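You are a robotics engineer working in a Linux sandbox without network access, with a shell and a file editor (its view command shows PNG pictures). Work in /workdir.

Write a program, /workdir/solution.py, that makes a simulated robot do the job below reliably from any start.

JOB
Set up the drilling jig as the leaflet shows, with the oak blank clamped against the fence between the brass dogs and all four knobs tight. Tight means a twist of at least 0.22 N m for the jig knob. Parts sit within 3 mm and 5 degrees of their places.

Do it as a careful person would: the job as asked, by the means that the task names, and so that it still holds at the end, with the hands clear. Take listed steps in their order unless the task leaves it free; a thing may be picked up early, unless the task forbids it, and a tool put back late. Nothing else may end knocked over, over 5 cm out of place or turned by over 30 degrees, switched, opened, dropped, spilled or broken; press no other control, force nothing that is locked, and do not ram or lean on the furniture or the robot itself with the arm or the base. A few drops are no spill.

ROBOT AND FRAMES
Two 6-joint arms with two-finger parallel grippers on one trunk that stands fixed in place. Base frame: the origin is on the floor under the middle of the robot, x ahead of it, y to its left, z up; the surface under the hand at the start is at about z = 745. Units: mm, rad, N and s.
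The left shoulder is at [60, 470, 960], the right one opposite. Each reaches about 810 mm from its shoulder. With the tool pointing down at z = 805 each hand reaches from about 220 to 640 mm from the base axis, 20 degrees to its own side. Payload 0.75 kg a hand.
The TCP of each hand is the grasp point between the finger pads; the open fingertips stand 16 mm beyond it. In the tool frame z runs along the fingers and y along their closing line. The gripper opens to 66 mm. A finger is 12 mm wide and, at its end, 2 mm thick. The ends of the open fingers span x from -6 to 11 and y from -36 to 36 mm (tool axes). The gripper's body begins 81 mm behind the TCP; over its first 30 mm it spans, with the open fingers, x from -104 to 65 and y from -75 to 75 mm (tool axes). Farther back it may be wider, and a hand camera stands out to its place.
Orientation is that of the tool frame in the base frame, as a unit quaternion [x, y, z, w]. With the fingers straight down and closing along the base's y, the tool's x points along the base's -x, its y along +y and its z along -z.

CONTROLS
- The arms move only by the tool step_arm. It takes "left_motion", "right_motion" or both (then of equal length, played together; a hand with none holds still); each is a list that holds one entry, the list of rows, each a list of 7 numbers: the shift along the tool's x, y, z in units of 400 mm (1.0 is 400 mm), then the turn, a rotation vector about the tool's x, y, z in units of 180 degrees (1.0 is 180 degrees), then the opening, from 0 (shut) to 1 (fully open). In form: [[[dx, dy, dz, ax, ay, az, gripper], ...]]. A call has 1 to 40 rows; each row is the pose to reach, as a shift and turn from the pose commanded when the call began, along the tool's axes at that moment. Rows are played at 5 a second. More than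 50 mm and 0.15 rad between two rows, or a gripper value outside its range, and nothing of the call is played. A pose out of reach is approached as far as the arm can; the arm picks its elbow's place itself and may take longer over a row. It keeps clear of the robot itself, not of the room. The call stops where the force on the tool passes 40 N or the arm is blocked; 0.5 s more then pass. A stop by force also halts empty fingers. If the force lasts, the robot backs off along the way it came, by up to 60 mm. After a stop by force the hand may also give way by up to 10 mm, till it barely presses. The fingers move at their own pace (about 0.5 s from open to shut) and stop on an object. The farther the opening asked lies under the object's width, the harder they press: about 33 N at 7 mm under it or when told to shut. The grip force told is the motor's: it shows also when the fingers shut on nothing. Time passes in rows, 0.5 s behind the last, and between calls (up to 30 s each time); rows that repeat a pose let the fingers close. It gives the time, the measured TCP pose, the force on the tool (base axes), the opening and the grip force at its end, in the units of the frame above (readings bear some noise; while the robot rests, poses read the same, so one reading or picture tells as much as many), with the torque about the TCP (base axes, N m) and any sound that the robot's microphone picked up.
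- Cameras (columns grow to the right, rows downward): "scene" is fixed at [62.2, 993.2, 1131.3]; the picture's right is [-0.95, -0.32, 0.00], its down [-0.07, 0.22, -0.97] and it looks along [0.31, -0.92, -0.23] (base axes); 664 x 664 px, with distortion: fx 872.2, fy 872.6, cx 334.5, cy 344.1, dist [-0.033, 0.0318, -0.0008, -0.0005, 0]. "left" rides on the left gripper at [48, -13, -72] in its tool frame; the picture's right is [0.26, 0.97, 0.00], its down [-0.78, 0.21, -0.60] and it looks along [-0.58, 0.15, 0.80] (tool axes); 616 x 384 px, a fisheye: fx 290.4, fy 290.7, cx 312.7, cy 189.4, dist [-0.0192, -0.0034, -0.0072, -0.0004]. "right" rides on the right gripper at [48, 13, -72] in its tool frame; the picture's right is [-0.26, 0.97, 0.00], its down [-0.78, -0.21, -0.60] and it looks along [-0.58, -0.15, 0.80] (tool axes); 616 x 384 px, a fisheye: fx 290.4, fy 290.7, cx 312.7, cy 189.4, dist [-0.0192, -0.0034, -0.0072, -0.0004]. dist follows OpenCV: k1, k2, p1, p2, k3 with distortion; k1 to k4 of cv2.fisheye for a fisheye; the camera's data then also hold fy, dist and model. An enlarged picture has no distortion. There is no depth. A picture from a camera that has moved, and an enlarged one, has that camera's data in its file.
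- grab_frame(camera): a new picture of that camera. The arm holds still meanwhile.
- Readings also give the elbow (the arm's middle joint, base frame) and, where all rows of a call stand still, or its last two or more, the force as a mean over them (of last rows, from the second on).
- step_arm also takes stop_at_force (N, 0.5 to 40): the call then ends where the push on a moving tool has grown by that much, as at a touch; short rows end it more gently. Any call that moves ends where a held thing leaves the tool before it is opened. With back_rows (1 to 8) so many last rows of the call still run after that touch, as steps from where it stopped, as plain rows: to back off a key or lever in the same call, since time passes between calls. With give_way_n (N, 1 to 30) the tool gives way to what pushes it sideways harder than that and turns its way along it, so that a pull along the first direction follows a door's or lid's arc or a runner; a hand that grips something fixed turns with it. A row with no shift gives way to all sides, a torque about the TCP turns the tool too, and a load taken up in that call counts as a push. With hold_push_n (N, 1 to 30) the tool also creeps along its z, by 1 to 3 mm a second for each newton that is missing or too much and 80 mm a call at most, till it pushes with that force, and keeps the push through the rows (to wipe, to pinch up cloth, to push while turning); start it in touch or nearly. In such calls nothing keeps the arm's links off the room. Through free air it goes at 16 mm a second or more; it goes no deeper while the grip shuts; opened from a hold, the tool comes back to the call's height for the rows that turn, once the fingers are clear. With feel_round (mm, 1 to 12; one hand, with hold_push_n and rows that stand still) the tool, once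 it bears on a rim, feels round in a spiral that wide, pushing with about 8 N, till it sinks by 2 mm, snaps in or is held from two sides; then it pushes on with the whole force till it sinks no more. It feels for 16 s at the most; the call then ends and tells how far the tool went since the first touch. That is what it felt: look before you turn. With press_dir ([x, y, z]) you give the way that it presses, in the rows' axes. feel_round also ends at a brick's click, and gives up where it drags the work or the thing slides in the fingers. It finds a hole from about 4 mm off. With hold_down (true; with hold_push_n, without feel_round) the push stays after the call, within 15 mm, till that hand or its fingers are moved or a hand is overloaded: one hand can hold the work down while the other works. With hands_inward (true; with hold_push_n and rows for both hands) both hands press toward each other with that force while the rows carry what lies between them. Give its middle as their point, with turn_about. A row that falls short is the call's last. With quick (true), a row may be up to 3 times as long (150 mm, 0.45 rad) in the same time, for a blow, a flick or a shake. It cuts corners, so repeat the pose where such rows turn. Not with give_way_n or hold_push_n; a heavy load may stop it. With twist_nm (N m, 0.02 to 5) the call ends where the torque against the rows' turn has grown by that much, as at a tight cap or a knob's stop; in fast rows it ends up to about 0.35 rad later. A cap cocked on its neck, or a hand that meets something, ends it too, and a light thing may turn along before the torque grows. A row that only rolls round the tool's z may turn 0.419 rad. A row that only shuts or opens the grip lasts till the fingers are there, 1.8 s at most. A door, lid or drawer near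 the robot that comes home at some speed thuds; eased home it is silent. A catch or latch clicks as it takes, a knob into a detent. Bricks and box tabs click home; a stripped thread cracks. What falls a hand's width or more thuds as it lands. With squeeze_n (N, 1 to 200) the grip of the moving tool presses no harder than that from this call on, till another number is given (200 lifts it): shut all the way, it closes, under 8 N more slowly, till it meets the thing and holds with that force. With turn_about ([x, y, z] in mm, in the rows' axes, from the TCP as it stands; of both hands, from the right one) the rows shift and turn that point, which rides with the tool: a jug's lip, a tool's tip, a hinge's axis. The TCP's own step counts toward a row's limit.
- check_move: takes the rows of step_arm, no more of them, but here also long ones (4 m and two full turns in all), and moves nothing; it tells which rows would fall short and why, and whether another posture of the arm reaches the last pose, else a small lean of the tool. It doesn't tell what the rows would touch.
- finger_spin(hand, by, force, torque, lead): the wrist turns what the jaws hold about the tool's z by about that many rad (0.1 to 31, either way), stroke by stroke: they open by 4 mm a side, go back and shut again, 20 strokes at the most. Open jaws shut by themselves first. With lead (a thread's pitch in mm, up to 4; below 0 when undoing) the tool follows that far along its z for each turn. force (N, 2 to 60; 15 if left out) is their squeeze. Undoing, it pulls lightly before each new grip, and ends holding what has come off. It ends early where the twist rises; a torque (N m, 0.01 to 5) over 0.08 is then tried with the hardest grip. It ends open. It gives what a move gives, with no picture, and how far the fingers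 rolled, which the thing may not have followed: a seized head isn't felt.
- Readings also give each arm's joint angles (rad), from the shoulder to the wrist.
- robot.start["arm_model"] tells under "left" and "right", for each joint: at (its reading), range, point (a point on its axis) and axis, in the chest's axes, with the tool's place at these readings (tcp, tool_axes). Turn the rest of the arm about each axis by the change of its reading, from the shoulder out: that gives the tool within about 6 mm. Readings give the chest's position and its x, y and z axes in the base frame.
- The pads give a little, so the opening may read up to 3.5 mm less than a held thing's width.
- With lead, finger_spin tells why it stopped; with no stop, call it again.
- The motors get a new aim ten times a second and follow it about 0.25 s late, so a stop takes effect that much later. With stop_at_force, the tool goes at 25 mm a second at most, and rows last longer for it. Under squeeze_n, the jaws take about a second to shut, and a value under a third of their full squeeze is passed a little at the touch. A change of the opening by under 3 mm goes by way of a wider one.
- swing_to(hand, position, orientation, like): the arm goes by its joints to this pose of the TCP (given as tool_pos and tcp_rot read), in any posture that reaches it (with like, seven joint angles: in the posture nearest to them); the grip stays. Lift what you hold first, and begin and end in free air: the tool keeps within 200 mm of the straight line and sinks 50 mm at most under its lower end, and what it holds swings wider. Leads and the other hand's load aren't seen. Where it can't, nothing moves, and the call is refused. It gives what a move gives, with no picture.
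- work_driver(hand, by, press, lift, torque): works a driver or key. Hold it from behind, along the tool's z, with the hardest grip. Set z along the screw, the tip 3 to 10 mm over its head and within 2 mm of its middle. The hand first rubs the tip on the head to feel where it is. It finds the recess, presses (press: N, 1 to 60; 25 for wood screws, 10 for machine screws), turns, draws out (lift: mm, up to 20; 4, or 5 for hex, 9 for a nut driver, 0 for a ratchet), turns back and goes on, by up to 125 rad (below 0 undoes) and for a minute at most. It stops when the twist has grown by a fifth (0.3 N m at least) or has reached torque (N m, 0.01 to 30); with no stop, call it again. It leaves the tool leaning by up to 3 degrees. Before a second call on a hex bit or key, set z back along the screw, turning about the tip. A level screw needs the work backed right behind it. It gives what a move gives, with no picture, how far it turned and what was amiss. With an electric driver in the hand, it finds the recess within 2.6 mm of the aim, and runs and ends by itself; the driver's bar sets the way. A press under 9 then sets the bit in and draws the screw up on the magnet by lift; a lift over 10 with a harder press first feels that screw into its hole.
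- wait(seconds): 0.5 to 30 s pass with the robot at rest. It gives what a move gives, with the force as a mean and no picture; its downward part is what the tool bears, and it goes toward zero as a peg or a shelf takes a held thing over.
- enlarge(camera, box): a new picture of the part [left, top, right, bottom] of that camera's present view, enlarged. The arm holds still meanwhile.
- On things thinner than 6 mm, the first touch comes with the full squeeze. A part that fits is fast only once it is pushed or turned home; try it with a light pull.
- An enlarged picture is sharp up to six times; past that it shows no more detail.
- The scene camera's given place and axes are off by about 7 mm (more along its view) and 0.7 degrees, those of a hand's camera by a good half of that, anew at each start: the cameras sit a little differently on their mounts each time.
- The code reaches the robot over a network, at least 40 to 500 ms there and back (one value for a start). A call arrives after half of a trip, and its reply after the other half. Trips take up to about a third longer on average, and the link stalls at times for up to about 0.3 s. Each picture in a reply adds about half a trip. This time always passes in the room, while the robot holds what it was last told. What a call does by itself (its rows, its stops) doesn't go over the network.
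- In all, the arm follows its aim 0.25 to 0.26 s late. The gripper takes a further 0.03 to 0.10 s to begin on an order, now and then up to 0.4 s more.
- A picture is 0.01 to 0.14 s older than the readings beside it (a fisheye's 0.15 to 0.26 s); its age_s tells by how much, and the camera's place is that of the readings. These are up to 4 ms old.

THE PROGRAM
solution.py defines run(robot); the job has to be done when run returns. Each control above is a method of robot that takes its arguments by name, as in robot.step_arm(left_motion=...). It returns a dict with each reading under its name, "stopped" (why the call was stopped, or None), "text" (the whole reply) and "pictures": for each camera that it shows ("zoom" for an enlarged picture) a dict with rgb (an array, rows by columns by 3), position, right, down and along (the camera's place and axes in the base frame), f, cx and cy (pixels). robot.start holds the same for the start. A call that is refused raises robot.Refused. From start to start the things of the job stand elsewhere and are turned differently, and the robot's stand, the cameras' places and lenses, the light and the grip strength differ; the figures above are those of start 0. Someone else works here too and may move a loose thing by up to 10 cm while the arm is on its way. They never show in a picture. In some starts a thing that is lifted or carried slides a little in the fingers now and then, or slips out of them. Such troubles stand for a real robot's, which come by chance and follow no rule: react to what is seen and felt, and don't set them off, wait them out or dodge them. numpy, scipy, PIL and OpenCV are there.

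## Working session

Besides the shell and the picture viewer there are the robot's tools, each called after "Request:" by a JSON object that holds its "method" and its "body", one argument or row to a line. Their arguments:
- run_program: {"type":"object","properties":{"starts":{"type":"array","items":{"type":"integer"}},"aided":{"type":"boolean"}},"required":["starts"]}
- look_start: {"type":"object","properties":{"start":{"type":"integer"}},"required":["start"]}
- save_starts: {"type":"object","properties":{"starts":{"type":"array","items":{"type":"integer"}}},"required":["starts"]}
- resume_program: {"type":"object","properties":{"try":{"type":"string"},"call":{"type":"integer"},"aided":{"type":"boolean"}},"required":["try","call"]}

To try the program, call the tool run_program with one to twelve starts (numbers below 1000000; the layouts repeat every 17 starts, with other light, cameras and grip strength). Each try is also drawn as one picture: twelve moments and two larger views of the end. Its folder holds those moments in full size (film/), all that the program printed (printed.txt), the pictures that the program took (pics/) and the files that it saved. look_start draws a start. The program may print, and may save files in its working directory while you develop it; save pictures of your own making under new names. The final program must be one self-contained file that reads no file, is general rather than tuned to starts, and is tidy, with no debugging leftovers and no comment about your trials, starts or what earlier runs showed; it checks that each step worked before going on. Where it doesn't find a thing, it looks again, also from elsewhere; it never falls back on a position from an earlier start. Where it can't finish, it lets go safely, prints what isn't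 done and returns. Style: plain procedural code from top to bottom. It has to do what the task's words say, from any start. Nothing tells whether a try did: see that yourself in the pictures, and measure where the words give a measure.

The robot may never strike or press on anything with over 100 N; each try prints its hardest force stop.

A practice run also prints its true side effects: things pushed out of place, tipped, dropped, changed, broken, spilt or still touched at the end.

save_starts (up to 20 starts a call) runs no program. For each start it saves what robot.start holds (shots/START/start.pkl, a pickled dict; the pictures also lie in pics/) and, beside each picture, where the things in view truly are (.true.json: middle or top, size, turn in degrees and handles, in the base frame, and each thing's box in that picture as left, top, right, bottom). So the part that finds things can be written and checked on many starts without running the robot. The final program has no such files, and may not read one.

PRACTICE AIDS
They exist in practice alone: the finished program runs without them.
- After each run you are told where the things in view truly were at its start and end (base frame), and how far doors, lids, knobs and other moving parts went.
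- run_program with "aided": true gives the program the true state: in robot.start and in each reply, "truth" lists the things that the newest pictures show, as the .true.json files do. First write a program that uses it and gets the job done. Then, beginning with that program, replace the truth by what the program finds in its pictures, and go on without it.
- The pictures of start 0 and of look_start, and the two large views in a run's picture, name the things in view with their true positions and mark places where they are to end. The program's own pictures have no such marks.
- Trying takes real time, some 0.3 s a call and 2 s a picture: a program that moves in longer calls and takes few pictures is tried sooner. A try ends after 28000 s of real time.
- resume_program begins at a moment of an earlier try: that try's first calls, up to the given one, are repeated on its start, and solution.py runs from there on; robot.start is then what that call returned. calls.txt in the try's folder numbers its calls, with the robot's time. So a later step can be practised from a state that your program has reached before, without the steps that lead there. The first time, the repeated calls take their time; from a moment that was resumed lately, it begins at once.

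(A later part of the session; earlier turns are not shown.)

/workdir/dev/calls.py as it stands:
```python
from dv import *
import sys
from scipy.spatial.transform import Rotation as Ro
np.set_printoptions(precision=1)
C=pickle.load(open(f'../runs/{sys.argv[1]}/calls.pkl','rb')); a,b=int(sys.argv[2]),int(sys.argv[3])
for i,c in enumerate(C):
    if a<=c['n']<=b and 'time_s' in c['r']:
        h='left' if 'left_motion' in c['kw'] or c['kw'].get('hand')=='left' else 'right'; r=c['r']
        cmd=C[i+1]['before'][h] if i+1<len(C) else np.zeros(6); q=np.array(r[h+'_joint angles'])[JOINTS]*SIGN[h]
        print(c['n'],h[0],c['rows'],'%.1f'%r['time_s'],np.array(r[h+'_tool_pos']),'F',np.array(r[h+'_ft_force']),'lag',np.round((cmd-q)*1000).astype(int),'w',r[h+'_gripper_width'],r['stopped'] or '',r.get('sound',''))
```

```bash
cd /workdir/runs; f(){ grep -v "^calibrated\|DRIFT" $1/out.txt | sed 's/poised.*landed/landed/' | cut -c1-130; }; f 023_start1 | awk '/^tighten.*call 288/{c=1} /^== knob.*call 422/{c=0} c' | grep -v "^  plate" | head -48 | tail -24; echo; for s in 0 13 16 1; do echo "-- $s"; grep "stroke" 023_start$s/out.txt | awk '$2!=$4 && ($2-$4>3 || $4-$2>3) || $4==12' | cut -c1-110 | head -22; done; cd ../dev; python calls.py 023_start1 362 372
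```

```text
   above 1.0 slip 0 turned 30.2  
  stroke 115 of 115 [ 2.4 -0.9  1.9  0.8 -0.2] w 34.9 11.9 tq -0.01 F [-7.1, -9.1, -0.3] 651.7
  stroke 116 of 115 [ 2.5 -0.8  1.8  0.6 -0.2] w 34.6 11.6 tq -0.00 F [-6.3, -8.1, 1.1] 660.7
  home [-0.2  0.2 -0.7  0.1  0.1  0.6] match 0.61 good 71 fill 0.87
   above 0.3 slip 1 turned 34.3  
  stroke 115 of 115 [ 4.7 -1.9  3.1  0.2 -0.1] w 35.8 12.6 tq 0.29 F [-5.5, -9.0, 0.8] 671.6
# 339 STOPPED stopped in row 20 (right hand): the held thing left the tool; the commanded pose is now the measured one stopped in 
  stroke 102 of 115 [ 13.5 -11.1   6.    0.8  -0.9] w 0.0 7.2 tq -0.02 F [6.7, 4.4, 1.2] 681.6
  home [ 0.6 -0.8 -4.1 -0.1  0.4  5.6] match 0.24 good 25 fill 0.63
   above 0.3 None turned 38.1  
  overview [-13.8  -5.9  -0.2   0.   -0.    3.2] match 0.98 good 223
  fence [-0.1 -0.3 -0.  -0.  -0.  -0.1] match 0.95
  home [ 0. -0.  0.  0. -0.  0.] match 0.00 good 0 fill 0.00
  home [ 0.  -0.2 -0.3  0.1 -0.2  2. ] match 0.88 good 92 fill 0.84
tighten right tilt 30 window 130 call 350
  home [ 0.4  0.4 -1.2  0.5 -0.3  2. ] match 0.91 good 97 fill 0.44
  stroke 12 of 12 [ 6.2  2.9  8.3  0.7 -1.1] w 36.3 12.7 tq 0.24 F [-2.5, -2.1, 0.7] 703.9
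  home [ 0.4  0.2  0.5  0.6 -0.5  0.7] match 0.73 good 82 fill 0.94
   above -0.4 slip 12 turned 1.0 stiff 
  stroke 12 of 12 [ 8.   5.1 10.9  1.1 -1.6] w 35.7 11.7 tq 0.24 F [1.7, 0.3, 1.8] 709.0
  home [ 0.6  0.1  0.1  0.  -1.  -0.9] match 0.76 good 85 fill 0.93
   above -0.3 slip 11 turned 2.0 stiff 
  stroke 12 of 12 [ 7.6  5.3 12.5  1.2 -1.6] w 35.5 10.8 tq 0.09 F [1.1, 0.2, 0.6] 714.5
  home [ 0.5  0.   0.  -0.2 -0.9 -0.1] match 0.77 good 86 fill 0.93

-- 0
  stroke 6 of 115 [ 0.7 -1.7  3.9 -0.2 -0.7] w 37.6 8.4 tq -0.05 F [-4.5, -2.5, 0.5] 551.9
  stroke 12 of 12 [ 3.4  2.7  6.9  0.7 -0.7] w 37.2 12.3 tq 0.20 F [-2.8, -3.7, 0.1] 559.2
  stroke 12 of 12 [ 1.   2.1  3.8  0.3 -0.6] w 37.7 12.1 tq 0.23 F [-3.1, -2.5, 0.1] 564.8
  stroke 12 of 12 [ 1.7  2.3  5.4  0.5 -0.6] w 37.8 12.3 tq 0.36 F [-2.4, -2.7, -0.3] 570.1
  stroke 12 of 12 [-0.8  1.2 -1.6  0.   0.2] w 35.3 9.8 tq 0.09 F [1.0, 0.8, 0.0] 708.6
  stroke 185 of 335 [-2.7 -0.4 -0.6 -0.3  0.6] w 37.0 8.2 tq -0.12 F [-1.4, -0.7, 1.2] 718.6
  stroke 11 of 12 [ 0.6  0.8  0.2  0.1 -0.1] w 36.9 10.8 tq 0.33 F [1.1, 0.0, 0.6] 726.5
  stroke 11 of 12 [ 2.1 -0.9  0.9 -0.2 -0.3] w 36.9 11.1 tq 0.46 F [6.4, 1.0, 0.0] 731.9
-- 13
  stroke 3 of 150 [2.9 1.  4.6 0.4 0.3] w 35.5 2.9 tq -0.10 F [-9.0, 11.5, -0.5] 967.1
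  stroke 1 of 150 [2.9 1.1 7.1 0.4 0.1] w 34.9 0.4 tq -0.08 F [-5.5, 7.9, -2.3] 1053.5
  stroke 12 of 12 [ 3.3  0.1 -0.1 -0.3 -0.1] w 35.0 10.2 tq 0.01 F [0.1, -0.1, 0.2] 1060.5
  stroke 91 of 150 [  8.  -18.1  11.2  -3.1  -2.4] w 5.2 0.0 tq -0.03 F [2.4, -2.5, 0.5] 1084.5
  stroke 11 of 12 [ 6.7 -0.9  4.4 -0.8 -0.5] w 36.7 10.5 tq 0.30 F [5.7, -6.1, 2.1] 1092.8
  stroke 11 of 12 [ 7.5 -0.9  3.7 -0.5 -0.6] w 36.8 11.0 tq 0.35 F [5.9, -7.1, 0.2] 1098.5
  stroke 12 of 12 [ 0.2  1.2  2.1  0.1 -0.1] w 35.4 10.0 tq 0.08 F [-2.4, -1.5, 0.3] 1213.5
  stroke 12 of 12 [ 0.9  1.6 -0.   0.3 -0.3] w 35.5 9.7 tq 0.11 F [-0.6, -2.2, 0.6] 1254.3
  stroke 254 of 335 [-11.8  10.1  -0.6   0.5   0.6] w 33.9 12.1 tq -0.45 F [1.2, 2.0, 3.8] 1267.0
  stroke 11 of 12 [-3.2  0.  -2.4  0.   0. ] w 37.4 13.5 tq 0.53 F [-0.3, -0.8, 0.2] 1276.5
-- 16
  stroke 33 of 95 [-0.6  0.7 -2.9  0.5  0.3] w 34.7 12.8 tq -0.17 F [-0.4, 1.9, 0.5] 932.6
  stroke 12 of 12 [ 2.2 -0.2 -0.9  0.1  0.1] w 35.8 11.3 tq 0.11 F [2.9, -4.7, -2.7] 938.6
  stroke 44 of 95 [ 0.6 -0.1 -1.5  1.1 -0.5] w 35.2 9.3 tq 0.26 F [-0.9, 0.6, -0.4] 945.7
  stroke 12 of 12 [-0.6 -0.2 -2.3  0.1  0.2] w 37.0 13.4 tq 0.07 F [-1.0, 0.6, 2.0] 952.1
  stroke 3 of 95 [-4.8 -2.9 -2.3  0.1  0.3] w 38.0 8.0 tq 0.01 F [-3.8, 4.2, 0.5] 957.9
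  stroke 12 of 12 [ 0.5  1.7 -0.5 -0.1  0.3] w 38.1 13.5 tq 0.24 F [-4.1, 2.5, 3.8] 965.4
  stroke 12 of 12 [-0.6  0.5 -0.5  0.1  0.4] w 37.1 13.9 tq 0.28 F [-6.9, 4.8, 3.5] 971.1
  stroke 12 of 12 [-1.2  0.5  0.5 -0.2  0.5] w 38.2 12.7 tq 0.40 F [-7.0, 4.4, 5.1] 976.8
  stroke 60 of 130 [ 0.9 -0.1 -3.8 -0.1  0. ] w 34.7 12.1 tq -0.26 F [-0.8, -0.6, 0.7] 1221.7
  stroke 11 of 12 [ 0.3 -1.2 -4.1 -0.4  0.2] w 36.3 12.4 tq 0.43 F [-1.9, -1.2, -0.1] 1227.8
  stroke 103 of 125 [ 0.5 -0.8 -4.4 -0.1  0.4] w 35.0 12.1 tq -0.21 F [4.2, 5.7, 3.0] 2037.8
  stroke 12 of 12 [ 1.1 -0.3  0.3  0.1 -0.3] w 36.7 11.3 tq 0.36 F [7.2, 5.4, -0.4] 2045.0
  stroke 12 of 12 [ 2.6 -0.1  2.6  0.2 -0.2] w 35.0 9.9 tq 0.08 F [4.0, 2.7, 3.3] 2186.1
  stroke 161 of 335 [ 0.5 -0.5  0.9  0.1 -0. ] w 35.2 10.8 tq -0.33 F [-3.2, -2.1, 0.5] 2196.3
  stroke 11 of 12 [ 0.8 -0.3  1.9  0.1 -0.1] w 35.5 10.5 tq 0.40 F [-2.6, -2.2, -3.5] 2204.2
-- 1
  stroke 102 of 115 [ 13.5 -11.1   6.    0.8  -0.9] w 0.0 7.2 tq -0.02 F [6.7, 4.4, 1.2] 681.6
  stroke 12 of 12 [ 6.2  2.9  8.3  0.7 -1.1] w 36.3 12.7 tq 0.24 F [-2.5, -2.1, 0.7] 703.9
  stroke 12 of 12 [ 8.   5.1 10.9  1.1 -1.6] w 35.7 11.7 tq 0.24 F [1.7, 0.3, 1.8] 709.0
  stroke 12 of 12 [ 7.6  5.3 12.5  1.2 -1.6] w 35.5 10.8 tq 0.09 F [1.1, 0.2, 0.6] 714.5
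  stroke 12 of 12 [ 6.9  4.8  8.8  0.8 -1.3] w 36.2 12.0 tq 0.24 F [-0.2, -0.5, 0.8] 719.6
  stroke 12 of 12 [ 6.7  4.5  8.7  1.  -1.1] w 36.3 11.8 tq 0.19 F [0.0, -0.8, 2.1] 724.7
  stroke 12 of 12 [ 6.7  4.2  9.3  0.9 -1.3] w 36.0 12.2 tq 0.21 F [1.0, -0.9, -0.2] 729.8
  stroke 12 of 12 [ 7.7  5.3 12.2  1.2 -1.7] w 35.6 11.1 tq 0.13 F [-0.6, -1.3, 2.2] 734.9
  stroke 12 of 12 [ 5.9  3.6  8.8  0.6 -1.3] w 36.3 13.1 tq 0.30 F [-2.2, -2.9, 1.1] 740.0
  stroke 12 of 12 [ 7.2  4.7 10.3  1.  -1.3] w 36.1 11.6 tq 0.20 F [3.5, 1.9, 1.7] 745.0
  stroke 12 of 12 [ 6.9  4.4 10.2  0.8 -1.3] w 35.9 12.2 tq 0.15 F [-0.3, -2.5, 0.7] 750.6
  stroke 12 of 12 [ 7.3  4.8 11.1  1.  -1.5] w 36.0 11.2 tq 0.11 F [-2.0, -3.4, 2.1] 755.6
  stroke 11 of 12 [ 0.2  4.3  3.9  0.2 -0.5] w 37.2 13.3 tq 0.31 F [6.9, 3.9, -0.5] 762.8
  stroke 11 of 12 [ 0.8  7.   6.9  0.5 -0.9] w 36.2 12.4 tq 0.26 F [9.3, 6.2, 0.9] 768.0
  stroke 11 of 12 [ 0.8  5.2  6.1  0.5 -0.8] w 36.7 12.9 tq 0.29 F [9.1, 5.0, 0.3] 773.1
  stroke 11 of 12 [ 0.8  4.1  4.9  0.3 -0.9] w 36.7 12.7 tq 0.31 F [8.6, 3.9, -1.4] 778.7
  stroke 11 of 12 [ 0.8  4.   5.5  0.3 -0.9] w 36.9 12.6 tq 0.37 F [0.0, 0.8, -2.0] 784.3
  stroke 12 of 12 [ 1.2 -0.8  0.7  0.  -0. ] w 34.8 11.9 tq 0.11 F [-4.4, -2.1, -0.1] 909.6
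  stroke 139 of 335 [-2.3 -3.2  0.4 -0.4  0.7] w 39.2 10.9 tq -0.44 F [-1.5, -0.3, 3.0] 936.8
  stroke 11 of 12 [ 0.3  0.8  1.1 -0.  -0.1] w 36.4 12.5 tq 0.45 F [4.1, 1.0, 1.5] 944.6
362 r 2 712.0 [568.5 -95.2 863.8] F [-2.5 -1.4  1. ] lag [ -5 -10  -5   8  -5 -11] w 58.4  
363 r 9 714.5 [568.8 -92.2 868. ] F [1.1 0.2 0.6] lag [  4  -3 -10  -3  11  13] w 35.5  
364 r 2 715.6 [570.4 -90.7 870.9] F [-4.3 -2.7 -0.9] lag [ -1 -24 -12   1  -6  -5] w 58.4  
365 r 0 715.6 [570.4 -90.7 870.9] F [-4.3 -2.7 -0.9] lag [ -1 -24 -12   1  -6  -5] w 58.4  
366 r 2 717.1 [566.8 -95.9 859.9] F [-3.9 -2.4  0.8] lag [ -5 -16  -9   1  -9  -4] w 58.4  
367 r 9 719.6 [568.6 -92.6 865.3] F [-0.2 -0.5  0.8] lag [  4 -11  -8  -3   7  16] w 36.2  
368 r 2 720.7 [570.6 -90.5 870.3] F [-5.1 -3.6 -1.6] lag [ -2 -22 -12   1  -6  -5] w 57.9  
369 r 0 720.7 [570.6 -90.5 870.3] F [-5.1 -3.6 -1.6] lag [ -2 -22 -12   1  -6  -5] w 57.9  
370 r 2 722.2 [567.9 -96.2 861. ] F [-0.7  0.4  0.6] lag [ -1 -11 -14  -2   2  -3] w 57.9  
371 r 9 724.7 [568.2 -93.1 864. ] F [ 0.  -0.8  2.1] lag [  5  -9 -10 -10   8  21] w 36.3  
372 r 2 725.8 [568.9 -92.6 866.1] F [-2.4 -2.7 -1.2] lag [ -1 -23 -21   5  -1 -10] w 57.9  
```

```bash
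cd /workdir/src; wc -l *.py; cat build.sh; cat p1*.py
```

```text
   53 devtail.py
   16 exphead.py
  242 p1.py
  334 p2.py
  248 p3.py
  178 p4.py
  184 p5.py
  378 p6.py
  173 p7.py
  168 p8.py
 1974 total
#!/bin/bash
cd /workdir/src; cat p[0-9].py > /workdir/dev/core.py; cat p[0-9].py devtail.py > /workdir/dev/full.py
"""Sets up the drilling jig. Lengths are in mm and angles in rad unless a name says degrees.

The hand cameras find the plate, which also serves as the target on which both arms are
calibrated. Each part is then found, grasped, measured in the hand, put in and checked.
"""
from itertools import product

import cv2
import numpy as np
from scipy.spatial.transform import Rotation

X, Y, Z = np.eye(3)
DEG = np.pi / 180
TABLE, MAT = 745.0, 756.0

SHOULDER = {'left': np.array([60.0, 470.0, 959.9]), 'right': np.array([60.0, -470.0, 959.9])}
SIGN = {'left': np.array([-1.0, 1, 1, -1, 1, -1]), 'right': np.ones(6)}
UPPER, BEND, FORE, HAND = 305.86, 0.1957, 300.1, 199.7
JOINTS = [0, 1, 3, 4, 5, 6]
LOW = np.array([-3.05, -1.81, 0.50, -3.05, 0.15, -3.05]) + 0.03
HIGH = np.array([3.05, 1.22, 3.10, 3.05, 2.19, 3.05]) - 0.03
LENS = np.array([48.5, 0.0, -73.0])
FULL_OPENING = 66.0

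WORLD = {}
ARMS = {}
PARTS = []


class GaveUp(Exception):
    """The job cannot go on."""


# ---------------------------------------------------------------- geometry

def rot(w):
    return cv2.Rodrigues(np.asarray(w, float))[0]


def turn_of(R):
    return Rotation.from_matrix(R).as_rotvec()


def pose(p=(0, 0, 0), R=None):
    T = np.eye(4)
    T[:3, 3] = p
    if R is not None:
        T[:3, :3] = R
    return T


def spin(angle, axis=Z):
    return pose(R=rot(angle * axis))


def inv(T):
    return pose(-T[:3, :3].T @ T[:3, 3], T[:3, :3].T)


def apply(T, points):
    return np.asarray(points, float) @ T[:3, :3].T + T[:3, 3]


def twist(d):
    return pose(d[:3], rot(d[3:]))


def gap(A, B):
    """Shift and turn that take pose A to pose B, in base axes."""
    return np.r_[B[:3, 3] - A[:3, 3], turn_of(B[:3, :3] @ A[:3, :3].T)]


def shifted(T, d):
    return pose(d) @ T


def heading(T):
    return np.arctan2(T[1, 0], T[0, 0])


def length(v):
    return float(np.linalg.norm(v))


def wrap(angle, period=2 * np.pi):
    return (angle + period / 2) % period - period / 2


def hand_pose(p, yaw=0.0, tilt=0.0, roll=0.0):
    """The camera looks towards yaw; with tilt the fingers lean that way too."""
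    return pose(p, rot(yaw * Z) @ rot((np.pi - tilt) * Y) @ rot(roll * X))


# ---------------------------------------------------------------- arm model

def chain(h, q, jacobian=False):
    base = rot(q[0] * Z)
    fore = base @ rot((q[1] + q[2]) * Y)
    rolled = fore @ rot(q[3] * Z)
    R = rolled @ rot(q[4] * Y) @ rot(q[5] * Z)
    elbow = SHOULDER[h] + UPPER * base @ rot((q[1] + BEND) * Y)[:, 2]
    wrist = elbow + FORE * fore[:, 2]
    T = pose(wrist + HAND * R[:, 2], R)
    if not jacobian:
        return T
    axes = np.array([Z, base[:, 1], base[:, 1], fore[:, 2], rolled[:, 1], R[:, 2]])
    points = np.array([SHOULDER[h], SHOULDER[h], elbow, wrist, wrist, wrist])
    return T, np.vstack([np.cross(axes, T[:3, 3] - points).T, axes.T])


def about(point, d):
    return pose(point) @ twist(d) @ pose(-point)


def set_errors(h, errors):
    """Errors of an arm: six joint offsets, the place of its base and the mount of its camera."""
    ARMS[h].update(errors=errors, base=about(SHOULDER[h], errors[6:12]), mount=about(LENS, errors[12:]))


def true_pose(h, q=None):
    arm = ARMS[h]
    return arm['base'] @ chain(h, (arm['q'] if q is None else q) + arm['errors'][:6])


def joints_for(h, T, slack=0.0):
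    """Joint readings at which the tool truly is at T, or None where the arm does not reach."""
    arm = ARMS[h]
    T = inv(arm['base']) @ T
    w = T[:3, 3] - HAND * T[:3, 2] - SHOULDER[h]
    cosine = (w @ w - UPPER ** 2 - FORE ** 2) / (2 * UPPER * FORE)
    if abs(cosine) >= 1:
        return None
    fold = np.arccos(cosine)
    swing = np.arctan2(w[1], w[0])
    pitch = np.arctan2(np.hypot(w[0], w[1]), w[2]) - np.arctan2(FORE * np.sin(fold), UPPER + FORE * cosine)
    M = (rot(swing * Z) @ rot((pitch + fold) * Y)).T @ T[:3, :3]
    q = np.array([swing, pitch - BEND, fold + BEND, np.arctan2(M[1, 2], M[0, 2]),
                  np.arccos(np.clip(M[2, 2], -1, 1)), np.arctan2(M[2, 1], -M[2, 0])]) - arm['errors'][:6]
    return q if np.all(q > LOW + slack) and np.all(q < HIGH - slack) else None


# ---------------------------------------------------------------- motion

def note(reply):
    """Keep the readings; the tool's finer position sharpens the rounded joint angles."""
    weight = np.r_[[25.0] * 3, [1200.0] * 3]
    for h, arm in ARMS.items():
        q = np.array(reply[h + '_joint angles'])[JOINTS] * SIGN[h]
        read = pose(reply[h + '_tool_pos'], Rotation.from_quat(reply[h + '_tcp_rot']).as_matrix())
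        T, J = chain(h, q, True)
        J = J * weight[:, None]
        arm['q'] = q + np.linalg.solve(J.T @ J + np.eye(6) / 0.0006 ** 2, J.T @ (gap(T, read) * weight))
        arm['width'] = reply[h + '_gripper_width']
    return reply


def begin(robot):
    WORLD.clear()
    PARTS.clear()
    WORLD['robot'] = robot
    for h in SHOULDER:
        ARMS[h] = dict(command=np.array(robot.start['arm_model'][h]['at'])[JOINTS] * SIGN[h],
                       opening=FULL_OPENING, held=None, parked=False, adrift=False, sightings=[],
                       lag=np.array([[0, -15, -8, 0, 0, 0], [4, 12, 5, 2, 2, 3]]).T / 1000.0,
                       doubt=np.array([np.diag([0.003, 0.001]) ** 2] * 6))
        set_errors(h, np.zeros(18))
    note(robot.start)


def send(h, commands, openings=None, **options):
    """Play joint commands, one a row; steps too long for a row are divided."""
    arm = ARMS[h]
    openings = np.broadcast_to(arm['opening'] if openings is None else openings, len(commands))
    steps, last, before = [], arm['command'], chain(h, arm['command'])
    for q, opening in zip(commands, openings):
        after = chain(h, q)
        d = gap(before, after)
        rolls_only = np.abs(q - last)[:5].max() < 1e-9
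        count = int(max(length(d[:3]) / 44, length(d[3:]) / (0.4 if rolls_only else 0.14))) + 1
        steps += [(last + (q - last) * (k + 1) / count, opening) for k in range(count)]
        last, before = q, after
    for first in range(0, len(steps), 40):
        origin, rows = inv(chain(h, arm['command'])), []
        for q, opening in steps[first:first + 40]:
            D = origin @ chain(h, q)
            rows.append(np.r_[D[:3, 3] / 400, turn_of(D[:3, :3]) / np.pi, opening / FULL_OPENING].tolist())
        reply = note(WORLD['robot'].step_arm(**{h + '_motion': [rows]}, **options))
        arm.update(command=q, opening=float(opening))
        if reply['stopped']:
            resync(h, arm['q'] + arm['lag'][:, 0])
            break
    return reply


def learn_lag(h, way, travelled):
    """Track each joint's sag and its friction band from how far it stays behind its command."""
    arm = ARMS[h]
    surprise = arm['command'] - arm['q'] - arm['lag'][:, 0] - way * arm['lag'][:, 1]
    for j in np.flatnonzero(way):
        row = np.array([1.0, way[j]])
        loaded = j in (1, 2)
        doubt = arm['doubt'][j] + np.diag([0.0002 + (0.006 if loaded else 0.001) * travelled, 0.0001 + 0.001 * loaded * travelled]) ** 2
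        gain = doubt @ row / (row @ doubt @ row + 0.003 ** 2)
        arm['lag'][j] += gain * surprise[j]
        arm['lag'][j, 1] = np.clip(arm['lag'][j, 1], 0.0015, 0.03)
        arm['doubt'][j] = doubt - np.outer(gain, row @ doubt)


def lead(h, start, targets, pace):
    """Commands that take the joints through the targets, each leading by its friction band."""
    commands, way = [], np.zeros(6)
    for q in targets:
        way = np.where(np.abs(q - start) > 0.0005, np.sign(q - start), 0)
        d = gap(chain(h, start), chain(h, q))
        count = int(max(length(d[:3]), length(d[3:]) * 260, np.abs(q - start).max() * 130) / pace) + 1
        ahead = ARMS[h]['lag'][:, 0] + way * ARMS[h]['lag'][:, 1]
        commands += [start + (q - start) * (k + 1) / count + ahead for k in range(count)]
        start = q
    return commands, way


def drive(h, targets, pace=35.0, opening=None, free=True, rest=1):
    """Move through joint targets at about pace mm a row. Free: nothing is touched on the way."""
    start = ARMS[h]['q']
    commands, way = lead(h, start, targets, pace)
    reply = send(h, commands + commands[-1:] * rest, opening)
    if free and not reply['stopped']:
        moved = ARMS[h]['q'] - (targets[-2] if len(targets) > 1 else start)
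        learn_lag(h, way * (way * moved > 0.0004), min(1.0, length(ARMS[h]['q'] - start)))
    return reply


def resync(h, q):
    """Go to joint angles by an absolute order, after which the commanded pose is known exactly."""
    T, robot = chain(h, q), WORLD['robot']
    ARMS[h].update(command=q, adrift=False)
    try:
        note(robot.swing_to(hand=h, position=T[:3, 3].tolist(), like=np.insert(q * SIGN[h], 2, 0).tolist(),
                            orientation=Rotation.from_matrix(T[:3, :3]).as_quat().tolist()))
    except robot.Refused as refusal:
        print('  refused', refusal)  # dev
        ARMS[h]['adrift'] = True
```

```bash
cd /workdir/src; cat p2*.py
```

```text
# ---------------------------------------------------------------- shapes
# A part's frame lies in the middle of its underside, x along its length. An edge point is a
# row of: position, direction, the normals of its two faces and the way out of the part.

def edge_line(a, b, first, second, out, step):
    a, b = np.array(a, float), np.array(b, float)
    count = max(3, int(length(b - a) / step))
    points = a + (np.arange(count)[:, None] + 0.5) / count * (b - a)
    return np.hstack([points, np.tile(np.r_[(b - a) / length(b - a), first, second, out], (count, 1))])


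def edge_ring(centre, radius, face=Z, hole=False, count=20):
    angles = np.arange(count) * 2 * np.pi / count
    radial = np.c_[np.cos(angles), np.sin(angles), 0 * angles]
    faces = np.tile(face, (count, 1))
    rest = (0 * radial, -radial) if hole else (radial, radial + faces)
    return np.hstack([centre + radius * radial, np.cross(Z, radial), faces, *rest])


def edge_box(half_x, half_y, height, step):
    half, rows = np.array([half_x, half_y, height / 2]), []
    for k in range(3):
        i, j = (k + 1) % 3, (k + 2) % 3
        along = np.eye(3)[k] * (half[k] - 1)
        for first in (np.eye(3)[i], -np.eye(3)[i]):
            for second in (np.eye(3)[j], -np.eye(3)[j]):
                middle = height / 2 * Z + (first + second) * (half - 0.15)
                rows.append(edge_line(middle - along, middle + along, first, second, first + second, step))
    return np.vstack(rows)


def edge_rim(centre, half_x, half_y, step, hole):
    corners = np.array(centre) + np.array([[-1, -1, 0], [1, -1, 0], [1, 1, 0], [-1, 1, 0]]) * [half_x, half_y, 0]
    return np.vstack([edge_line(corners[k], corners[(k + 1) % 4], Z, *((0 * Z, -out) if hole else (out, out)), step)
                      for k, out in enumerate((-Y, X, Y, -X))])


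def edge_holes(places, radius, height):
    return [edge_ring(np.array([x, 0, z]), radius, face, True, 12) for x in places for z, face in ((height, Z), (0, -Z))]


def knob_outline(z, face):
    angles = np.arange(48) * np.pi / 24
    radius = 18.6 + 2.3 * np.cos(6 * angles)
    points = np.c_[radius * np.cos(angles), radius * np.sin(angles), 0 * angles + z]
    along = np.roll(points, -1, 0) - np.roll(points, 1, 0)
    along /= np.linalg.norm(along, axis=1)[:, None]
    out = np.cross(along, Z)
    return np.hstack([points, along, np.tile(face, (48, 1)), out, out])


STUDS = [(70, -120, 79), (70, 120, 79), (-22, -55, 75), (-22, 55, 75)]

# edges; rods (x, y, radius, bottom, top) whose outline depends on the view;
# solids (x, y, half length, half width or 0 if round, bottom, top); period of the part's symmetry
SHAPES = {
    'plate': dict(edges=np.vstack([edge_rim((0, 0, 30), 99.85, 149.85, 7, False), edge_rim((29, 0, 30), 25.6, 25.6, 4, True)]
                                  + [edge_ring(np.array([x, side * y, 30]), radius, Z, True)
                                     for x, y, radius in ((30, 90.2, 9.9), (-70, 55, 8.45)) for side in (-1, 1)]),
                  rods=[(x, y, 4, 33, top - 2) for x, y, top in STUDS],
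                  solids=[(0, 0, 100, 150, 0, 30)] + [(x, y, 4, 0, 30, top) for x, y, top in STUDS],
                  period=2 * np.pi),
    'strip': dict(edges=edge_box(50, 4, 8, 4), rods=[], solids=[(0, 0, 50, 4, 0, 8)], period=np.pi),
    'insert': dict(edges=edge_box(25, 25, 18, 3), rods=[], solids=[(0, 0, 25, 25, 0, 18)], period=np.pi / 2),
    'inlay': dict(edges=edge_rim((0, 0, 18), 25.6, 25.6, 3, False), rods=[], solids=[(0, 0, 25, 25, 0, 18)], period=np.pi / 2),
    'fence': dict(edges=np.vstack([edge_box(150, 14, 36, 6)] + edge_holes((-120, 120), 4.9, 36)), rods=[],
                  solids=[(0, 0, 150, 14, 0, 36)], period=np.pi),
    'blank': dict(edges=edge_box(80, 25, 18, 4), rods=[], solids=[(0, 0, 80, 25, 0, 18)], period=np.pi),
    'arm': dict(edges=np.vstack([edge_box(60, 12, 14, 4)] + edge_holes((0, -48), 5.1, 14)), rods=[],
                solids=[(0, 0, 60, 12, 0, 14)], period=2 * np.pi),
    'dog': dict(edges=np.vstack([edge_ring(39.6 * Z, 9.1), edge_ring(0.4 * Z, 9.1, -Z)]), rods=[(0, 0, 9.5, 3, 37)],
                solids=[(0, 0, 9.5, 0, 0, 40)], period=0),
    'post': dict(edges=np.vstack([edge_ring(36 * Z, 7.9), edge_ring(0.3 * Z, 7.8, -Z), edge_ring(43.6 * Z, 4.2, count=10)]),
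                 rods=[(0, 0, 8, 2, 34), (0, 0, 4.4, 37, 43)], solids=[(0, 0, 8, 0, 0, 36), (0, 0, 4.4, 0, 36, 45)], period=0),
    'washer': dict(edges=np.vstack([edge_ring(2 * Z, 12, count=32), edge_ring(0 * Z, 12, -Z, count=32)] + edge_holes((0,), 4.5, 2)),
                   rods=[], solids=[(0, 0, 12, 0, 0, 2)], period=0),
    'knob': dict(edges=np.vstack([knob_outline(21.6, Z), knob_outline(12.5, -Z), edge_ring(23 * Z, 5.8, Z, True, 24),
                                  edge_ring(23 * Z, 4.2, Z, True, 16), edge_ring(0 * Z, 10.5, -Z)]),
                 rods=[(0, 0, 10.5, 1, 9)], solids=[(0, 0, 10.5, 0, 0, 12), (0, 0, 20.5, 0, 12, 23)], period=np.pi / 3),
}

# cross-sections of a finger in the tool frame: z, least x, greatest x, inner and outer y beyond half the opening
FINGER = np.array([[16, -2.5, 7.8, 0, 2], [0, -9.5, 12, 0.5, 10], [-27, -21, 19, 3, 23],
                   [-41, -27, 28, 4, 28], [-62, -27, 28, 4, 28]], float)


def outline(kind, eye):
    """The edge points of a part that face an eye (in the part's frame), and which are on its silhouette."""
    rows = [SHAPES[kind]['edges']]
    for x, y, radius, bottom, top in SHAPES[kind]['rods']:
        towards = np.array([eye[0] - x, eye[1] - y, 0])
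        if length(towards) > radius + 1:
            for side in (-1, 1):
                out = rot(side * np.arccos(radius / length(towards)) * Z) @ towards / length(towards)
                foot = np.array([x, y, 0]) + radius * out
                rows.append(edge_line(foot + bottom * Z, foot + top * Z, towards / length(towards), 0 * Z, out, 2.5))
    rows = np.vstack(rows)
    sight = eye - rows[:, :3]
    sight /= np.linalg.norm(sight, axis=1)[:, None]
    first, second = (sight * rows[:, 6:9]).sum(1), (sight * rows[:, 9:12]).sum(1)
    rim = np.minimum(first, second) <= 0
    seen = (np.maximum(first, second) > 0) & (rim | (np.minimum(first, second) > 0.2))
    if kind == 'knob':
        at_grip = rows[:, :2] + sight[:, :2] * ((14 - rows[:, 2:3]) / np.maximum(sight[:, 2:], 0.05))
        seen &= (rows[:, 2] > 12) | (np.linalg.norm(at_grip, axis=1) > 20)
    return rows[seen], rim[seen] | (kind == 'plate')


def shadowed(points, eye, things):
    """Which points the eye cannot see behind the solids of the given (kind, pose) pairs."""
    hidden = np.zeros(len(points), bool)
    for kind, T in things:
        local = inv(T)
        origin = apply(local, eye)
        ray = apply(local, points) - origin + 1e-9
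        for x, y, half_x, half_y, bottom, top in SHAPES[kind]['solids']:
            reach = np.array([half_x, half_y or half_x]) + 0.7
            a = (np.r_[[x, y] - reach, bottom + 0.4] - origin) / ray
            b = (np.r_[[x, y] + reach, top - 0.4] - origin) / ray
            enter, leave = np.minimum(a, b).max(1), np.maximum(a, b).min(1)
            hidden |= (enter < leave) & (enter < 0.99) & (leave > 0)
    return hidden


# ---------------------------------------------------------------- pictures

def project(view, points):
    Q = apply(inv(view['camera']), points)
    radius = np.hypot(Q[..., 0], Q[..., 1]) + 1e-9
    angle = np.arctan2(radius, Q[..., 2])
    square, k = np.minimum(angle * angle, 1.5), view['dist']
    scale = angle * (1 + square * (k[0] + square * (k[1] + square * (k[2] + square * k[3])))) / radius
    return np.stack([Q[..., 0] * scale * view['f'] + view['cx'], Q[..., 1] * scale * view['fy'] + view['cy']], -1)


def sample(image, uv, outside=0):
    uv = np.asarray(uv, np.float32)
    if uv.ndim == 2:
        return sample(image, uv[None], outside)[0]
    return cv2.remap(image, uv[..., 0], uv[..., 1], cv2.INTER_LINEAR, borderValue=outside)


def aim_view(view):
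    view['tool'] = true_pose(view['hand'], view['q'])
    view['camera'] = view['tool'] @ ARMS[view['hand']]['mount'] @ ARMS[view['hand']]['lens']


def past_fingers(view):
    mask = cv2.erode((cv2.blur(view['rgb'].max(2), (5, 5)) > 6).astype(np.uint8), np.ones((9, 9), np.uint8))
    for side in (-1, 1):
        corners = [project(view, apply(view['tool'], [[x, side * (view['width'] / 2 + y), z + 0.7]
                                                     for x in (x0 - 1, x1 + 1) for y in (y0 - 0.8, y1 + 1)]))
                   for z, x0, x1, y0, y1 in FINGER]
        for pair in zip(corners, corners[1:]):
            cv2.fillConvexPoly(mask, cv2.convexHull(np.round(np.vstack(pair)).astype(np.int32)), 0)
    return mask


def make_view(h, picture):
    """A picture with its camera's calibrated pose and a mask of the pixels that show the room."""
    arm = ARMS[h]
    view = {key: picture[key] for key in ('rgb', 'f', 'fy', 'cx', 'cy', 'dist')}
    axes = Rotation.from_matrix(np.array([picture['right'], picture['down'], picture['along']]).T).as_matrix()
    T, J = chain(h, arm['q'], True)
    lens = arm.setdefault('lens', inv(T) @ pose(picture['position'], axes))
    if length(gap(T, pose(picture['position'], axes) @ inv(lens))[:3]) > 0.8: print('  DRIFT', gap(T, pose(picture['position'], axes) @ inv(lens))[:3])  # dev
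    arm['q'] = arm['q'] + np.linalg.solve(J, gap(T, pose(picture['position'], axes) @ inv(lens)))
    view.update(hand=h, q=arm['q'], width=arm['width'])
    aim_view(view)
    dark = (cv2.GaussianBlur(view['rgb'], (0, 0), 1).max(2) < 66).astype(np.uint8)
    labels = cv2.connectedComponents(cv2.morphologyEx(dark, cv2.MORPH_OPEN, np.ones((3, 3), np.uint8)))[1]
    border = np.unique(np.r_[labels[-1], labels[:, 0], labels[:, -1]])
    blocked = np.isin(labels, border[border > 0]).astype(np.uint8)
    view['clear'] = 1 - cv2.dilate(blocked, np.ones((7, 7), np.uint8))
    view['open'] = past_fingers(view)
    return view


def look(h):
    return make_view(h, WORLD['robot'].grab_frame(camera=h)['pictures'][h])


def ramp(value, zero, one):
    return np.clip((value - zero) / (one - zero), 0, 1)


def likeness(view, kind):
    """For each pixel, from 0 to 1, how well its colour, taken relative to the mat's, suits a kind of
    thing. Where the red is overexposed, the warmth is guessed from the other two colours."""
    image = cv2.GaussianBlur(view['rgb'], (0, 0), 0.8).astype(np.float32)
    if kind == 'plate':
        pale = image.min(2)
        return ramp(pale / np.percentile(pale[view['clear'] > 0], 88), 0.66, 0.86).astype(np.float32)
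    red, green, blue = np.log(image / ARMS[view['hand']]['tint'] + 0.03).transpose(2, 0, 1)
    light, warm, yellow = (red + green + blue) / 3, red - green, green - blue
    warm = np.where(image[..., 0] > 248, np.maximum(warm, np.minimum(0.8 * yellow, 0.3)), warm)
    crimson, brass = ramp(warm - yellow, 0.35, 0.65), ramp(yellow - 0.5 * warm, 0.3, 0.5)
    oak = ramp(yellow, 0.1, 0.18) * ramp(warm, 0.08, 0.16) * ramp(warm, 0.46, 0.38) * (1 - brass)
    return {'mat': lambda: ramp(np.hypot(warm, yellow), 0.11, 0.06) * ramp(np.abs(light), 0.55, 0.4),
            'arm': lambda: crimson,
            'dog': lambda: brass,
            'post': lambda: ramp(-warm - yellow, 0.35, 0.7),
            'fence': lambda: ramp(warm, 0.26, 0.37) * (1 - crimson) * (1 - brass),
            'knob': lambda: ramp(-light, 0.35, 0.65) * ramp(np.hypot(warm - 0.08, yellow), 0.3, 0.18),
            'washer': lambda: ramp(warm - yellow, 0.04, 0.1) * ramp(np.abs(warm + yellow), 0.17, 0.09) * ramp(light, -0.6, -0.4),
            }.get(kind, lambda: oak)().astype(np.float32)


def mask_for(view, kind):
    """The black knobs cannot be told from the fingers by colour, so they use the fingers' known shape."""
    return view['open' if kind == 'knob' else 'clear']


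def edge_offsets(image, mask, uv, normal, reach, signed):
    """How far along its normal each edge point lies from the nearest strong edge of the picture,
    whether there is one, and how much brighter its inner side is (from -1 to 1)."""
    steps = np.arange(-reach - 1.5, reach + 1.51, 0.5)
    line = uv[:, None] + steps[None, :, None] * normal[:, None]
    along = np.c_[-normal[:, 1], normal[:, 0]][:, None]
    profile = (sample(image, line - along) + sample(image, line) + sample(image, line + along)) / 3
    change = profile[:, :-4] - profile[:, 4:]
    strength = np.maximum(change, 0) * 60 if signed else np.linalg.norm(change, axis=2) / 2
    middle, steps = strength[:, 1:-1], steps[3:-3]
    peak = (middle >= strength[:, :-2]) & (middle > strength[:, 2:]) & (sample(mask, line[:, 3:-3]) > 0)
    score = peak * np.minimum(middle, 40) * np.exp(-(steps / reach) ** 2)
    best, rows = score.argmax(1), np.arange(len(uv))
    a, b, c = (strength[rows, best + k] for k in range(3))
    glare = 0 * b if signed else np.tanh(change[rows, best + 1].mean(1) / 60)
    return steps[best] + 0.25 * (a - c) / np.minimum(a - 2 * b + c, -1e-6), (score.max(1) > 0) & (b > 5), glare


def edge_terms(kind, member, T, view, image, reach, others):
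    """Offsets of the edges of a part, which sits at member in the frame T, in one view; and their derivatives
    by a twist in that frame and by glare, which widens whatever is bright. A grey image is a colour's likeness."""
    eye = view['camera'][:3, 3]
    rows, rim = outline(kind, apply(inv(T @ member), eye))
    rows = rows[rim] if image.ndim == 2 else rows
    rows = rows @ np.kron(np.eye(5), member[:3, :3].T) + np.r_[member[:3, 3], np.zeros(12)]
    points = apply(T, rows[:, :3])
    uv = project(view, points)
    mask = mask_for(view, kind)
    keep = (sample(mask, uv) > 0) & (uv.min(1) > 3) & np.all(uv < np.array(mask.shape[::-1]) - 4, 1)
    keep &= ~shadowed(points, eye, [other for other in others if other[0] != kind or kind != 'fence'])
    if not keep.any():
        return np.zeros((0, 7)), np.zeros(0), np.zeros(0, bool), len(rows)
    total, rows, points, uv = len(rows), rows[keep], points[keep], uv[keep]
    slope = np.stack([(project(view, points + 0.1 * T[:3, k]) - uv) / 0.1 for k in range(3)], 2)
    along, out = (np.einsum('nij,nj->ni', slope, rows[:, k:k + 3]) for k in (3, 12))
    normal = np.c_[-along[:, 1], along[:, 0]] / (np.linalg.norm(along, axis=1)[:, None] + 1e-9)
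    normal *= np.where((normal * out).sum(1) < 0, -1, 1)[:, None]
    pull = np.einsum('ni,nij->nj', normal, slope)
    offsets, found, glare = edge_offsets(image, mask, uv, normal, reach, image.ndim == 2)
    return np.c_[pull, np.cross(rows[:, :3], pull), glare], offsets, found, total


def fit(kind, start, views, spread, reaches, others=(), frame=None, by_colour=0, riders=()):
    """Fit a part's edges to the views. Spread: how far (mm, degrees) it may lie from the start, in
    the axes of frame (the base's by default). The first by_colour rounds use the colour's outline.
    Riders: kinds and places of parts that are fixed to it."""
    axes = start[:3, :3] if frame is None else frame[:3, :3].T @ start[:3, :3]
    root = np.diag([0, 0, 0, 0, 0, 0, 1 / 0.4])
    root[:6, :6] = np.kron(np.eye(2), axes) / (np.array(spread) * [1, 1, 1, DEG, DEG, DEG])[:, None]
    prior, T = root.T @ root, start
    images = [likeness(view, kind) for view in views] if by_colour else None
    for k, reach in enumerate(reaches):
        if k == by_colour:
            images = [view['rgb'].astype(np.float32) for view in views]
        terms = [edge_terms(*member, T, view, image, reach, others)
                 for view, image in zip(views, images) for member in [(kind, pose()), *riders]]
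        J, offsets, found = (np.concatenate([term[n] for term in terms]) for n in range(3))
        away = inv(start) @ T
        away, d = np.r_[away[:3, 3], turn_of(away[:3, :3]), 0], np.zeros(7)
        for width in (1.0, 0.5, 0.3, 0.25, 0.25):
            weight = found / (1 + ((offsets - J @ d) / (width * reach)) ** 2) ** 2 / (0.3 * reach) ** 2
            information = J.T @ (J * weight[:, None]) + prior
            d = np.linalg.solve(information, J.T @ (weight * offsets) - prior @ away)
        T = T @ twist(d[:6])
    good = int((found & (np.abs(offsets - J @ d) < 0.9)).sum())
    return dict(pose=T, good=good, match=good / max(len(found), 1), seen=len(found) / max(sum(t[3] for t in terms), 1),
                covariance=np.linalg.inv(information)[:6, :6], glare=d[6])


def from_above(views, kind, z, low, high, cell):
    """A map of the colour's likeness on the level z, averaged over the views, and how often each cell is seen."""
    xs, ys = np.meshgrid(np.arange(low[0], high[0], cell), np.arange(low[1], high[1], cell))
    points = np.stack([xs, ys, 0 * xs + z], -1)
    total, count = np.zeros(xs.shape, np.float32), np.zeros(xs.shape, np.float32)
    for view in views:
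        uv = project(view, points)
        sight = view['camera'][:3, 3] - points
        weight = sample(mask_for(view, kind), uv) * (sight[..., 2] / np.linalg.norm(sight, axis=2)) ** 4
        total += weight * sample(likeness(view, kind), uv)
        count += weight
    return total / np.maximum(count, 1e-6), count


def footprint(half_x, half_y, yaw, cell, rim):
    """A kernel that averages over a rectangle (or disc) and subtracts the mean of a rim around it."""
    size = int((np.hypot(half_x, half_y) + 1.5 * rim) / cell) + 1
    xs, ys = np.meshgrid(*[np.arange(-size, size + 1) * cell] * 2)
    u, v = xs * np.cos(yaw) + ys * np.sin(yaw), ys * np.cos(yaw) - xs * np.sin(yaw)
    beyond = np.maximum(np.abs(u) - half_x, np.abs(v) - half_y) if half_y else np.hypot(u, v) - half_x
    inside, around = (beyond < 0) & (beyond > -2 * rim), (beyond > 0.2 * rim) & (beyond < 1.2 * rim)
    return (inside / inside.sum() - 0.7 * around / around.sum()).astype(np.float32)


def peaks(image, half_x, half_y, yaws, low, cell, rim, most, least):
    """The best places (score, x, y, yaw) for a footprint in a map."""
    scores = np.array([cv2.filter2D(image, -1, footprint(half_x, half_y, yaw, cell, rim), borderType=cv2.BORDER_CONSTANT)
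                       for yaw in yaws])
    best, found = scores.max(0), []
    while len(found) < most and best.max() > least:
        row, column = np.unravel_index(best.argmax(), best.shape)
        found.append((float(best[row, column]), low[0] + column * cell, low[1] + row * cell, yaws[scores[:, row, column].argmax()]))
        cv2.circle(best, (int(column), int(row)), int(max(0.6 * half_x, 20) / cell), -1.0, -1)
    return found


def search_plate(view, others=()):
    """Find the plate anywhere in a view, also with a camera that is some degrees off."""
    low, high = (250, -650), (800, 350)
    pale, count = from_above([view], 'plate', MAT + 30, low, high, 5)
    pale = np.where(count > 0.02, pale, 0.5).astype(np.float32)
    fits = []
    for _, x, y, yaw in peaks(pale, 100, 150, np.arange(-36, 37, 6) * DEG, low, 5, 22, 4, 0.2):
        for dx, dy in ((0, 0), (15, 0), (-15, 0), (30, 0), (-30, 0), (0, 20), (0, -20)):
            start = pose([x + dx, y + dy, MAT], rot(yaw * Z))
            fits.append(fit('plate', start, [view], (40, 40, 20, 4, 4, 8), (24, 18, 14, 10, 7, 5, 4, 3, 2, 2), others, by_colour=5))
            if fits[-1]['match'] > 0.7 and fits[-1]['good'] > 120:
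                return fits[-1]
    best = max(fits, key=lambda f: f['good'], default=None)
    return best if best and best['match'] > 0.55 and best['good'] > 70 else None
```

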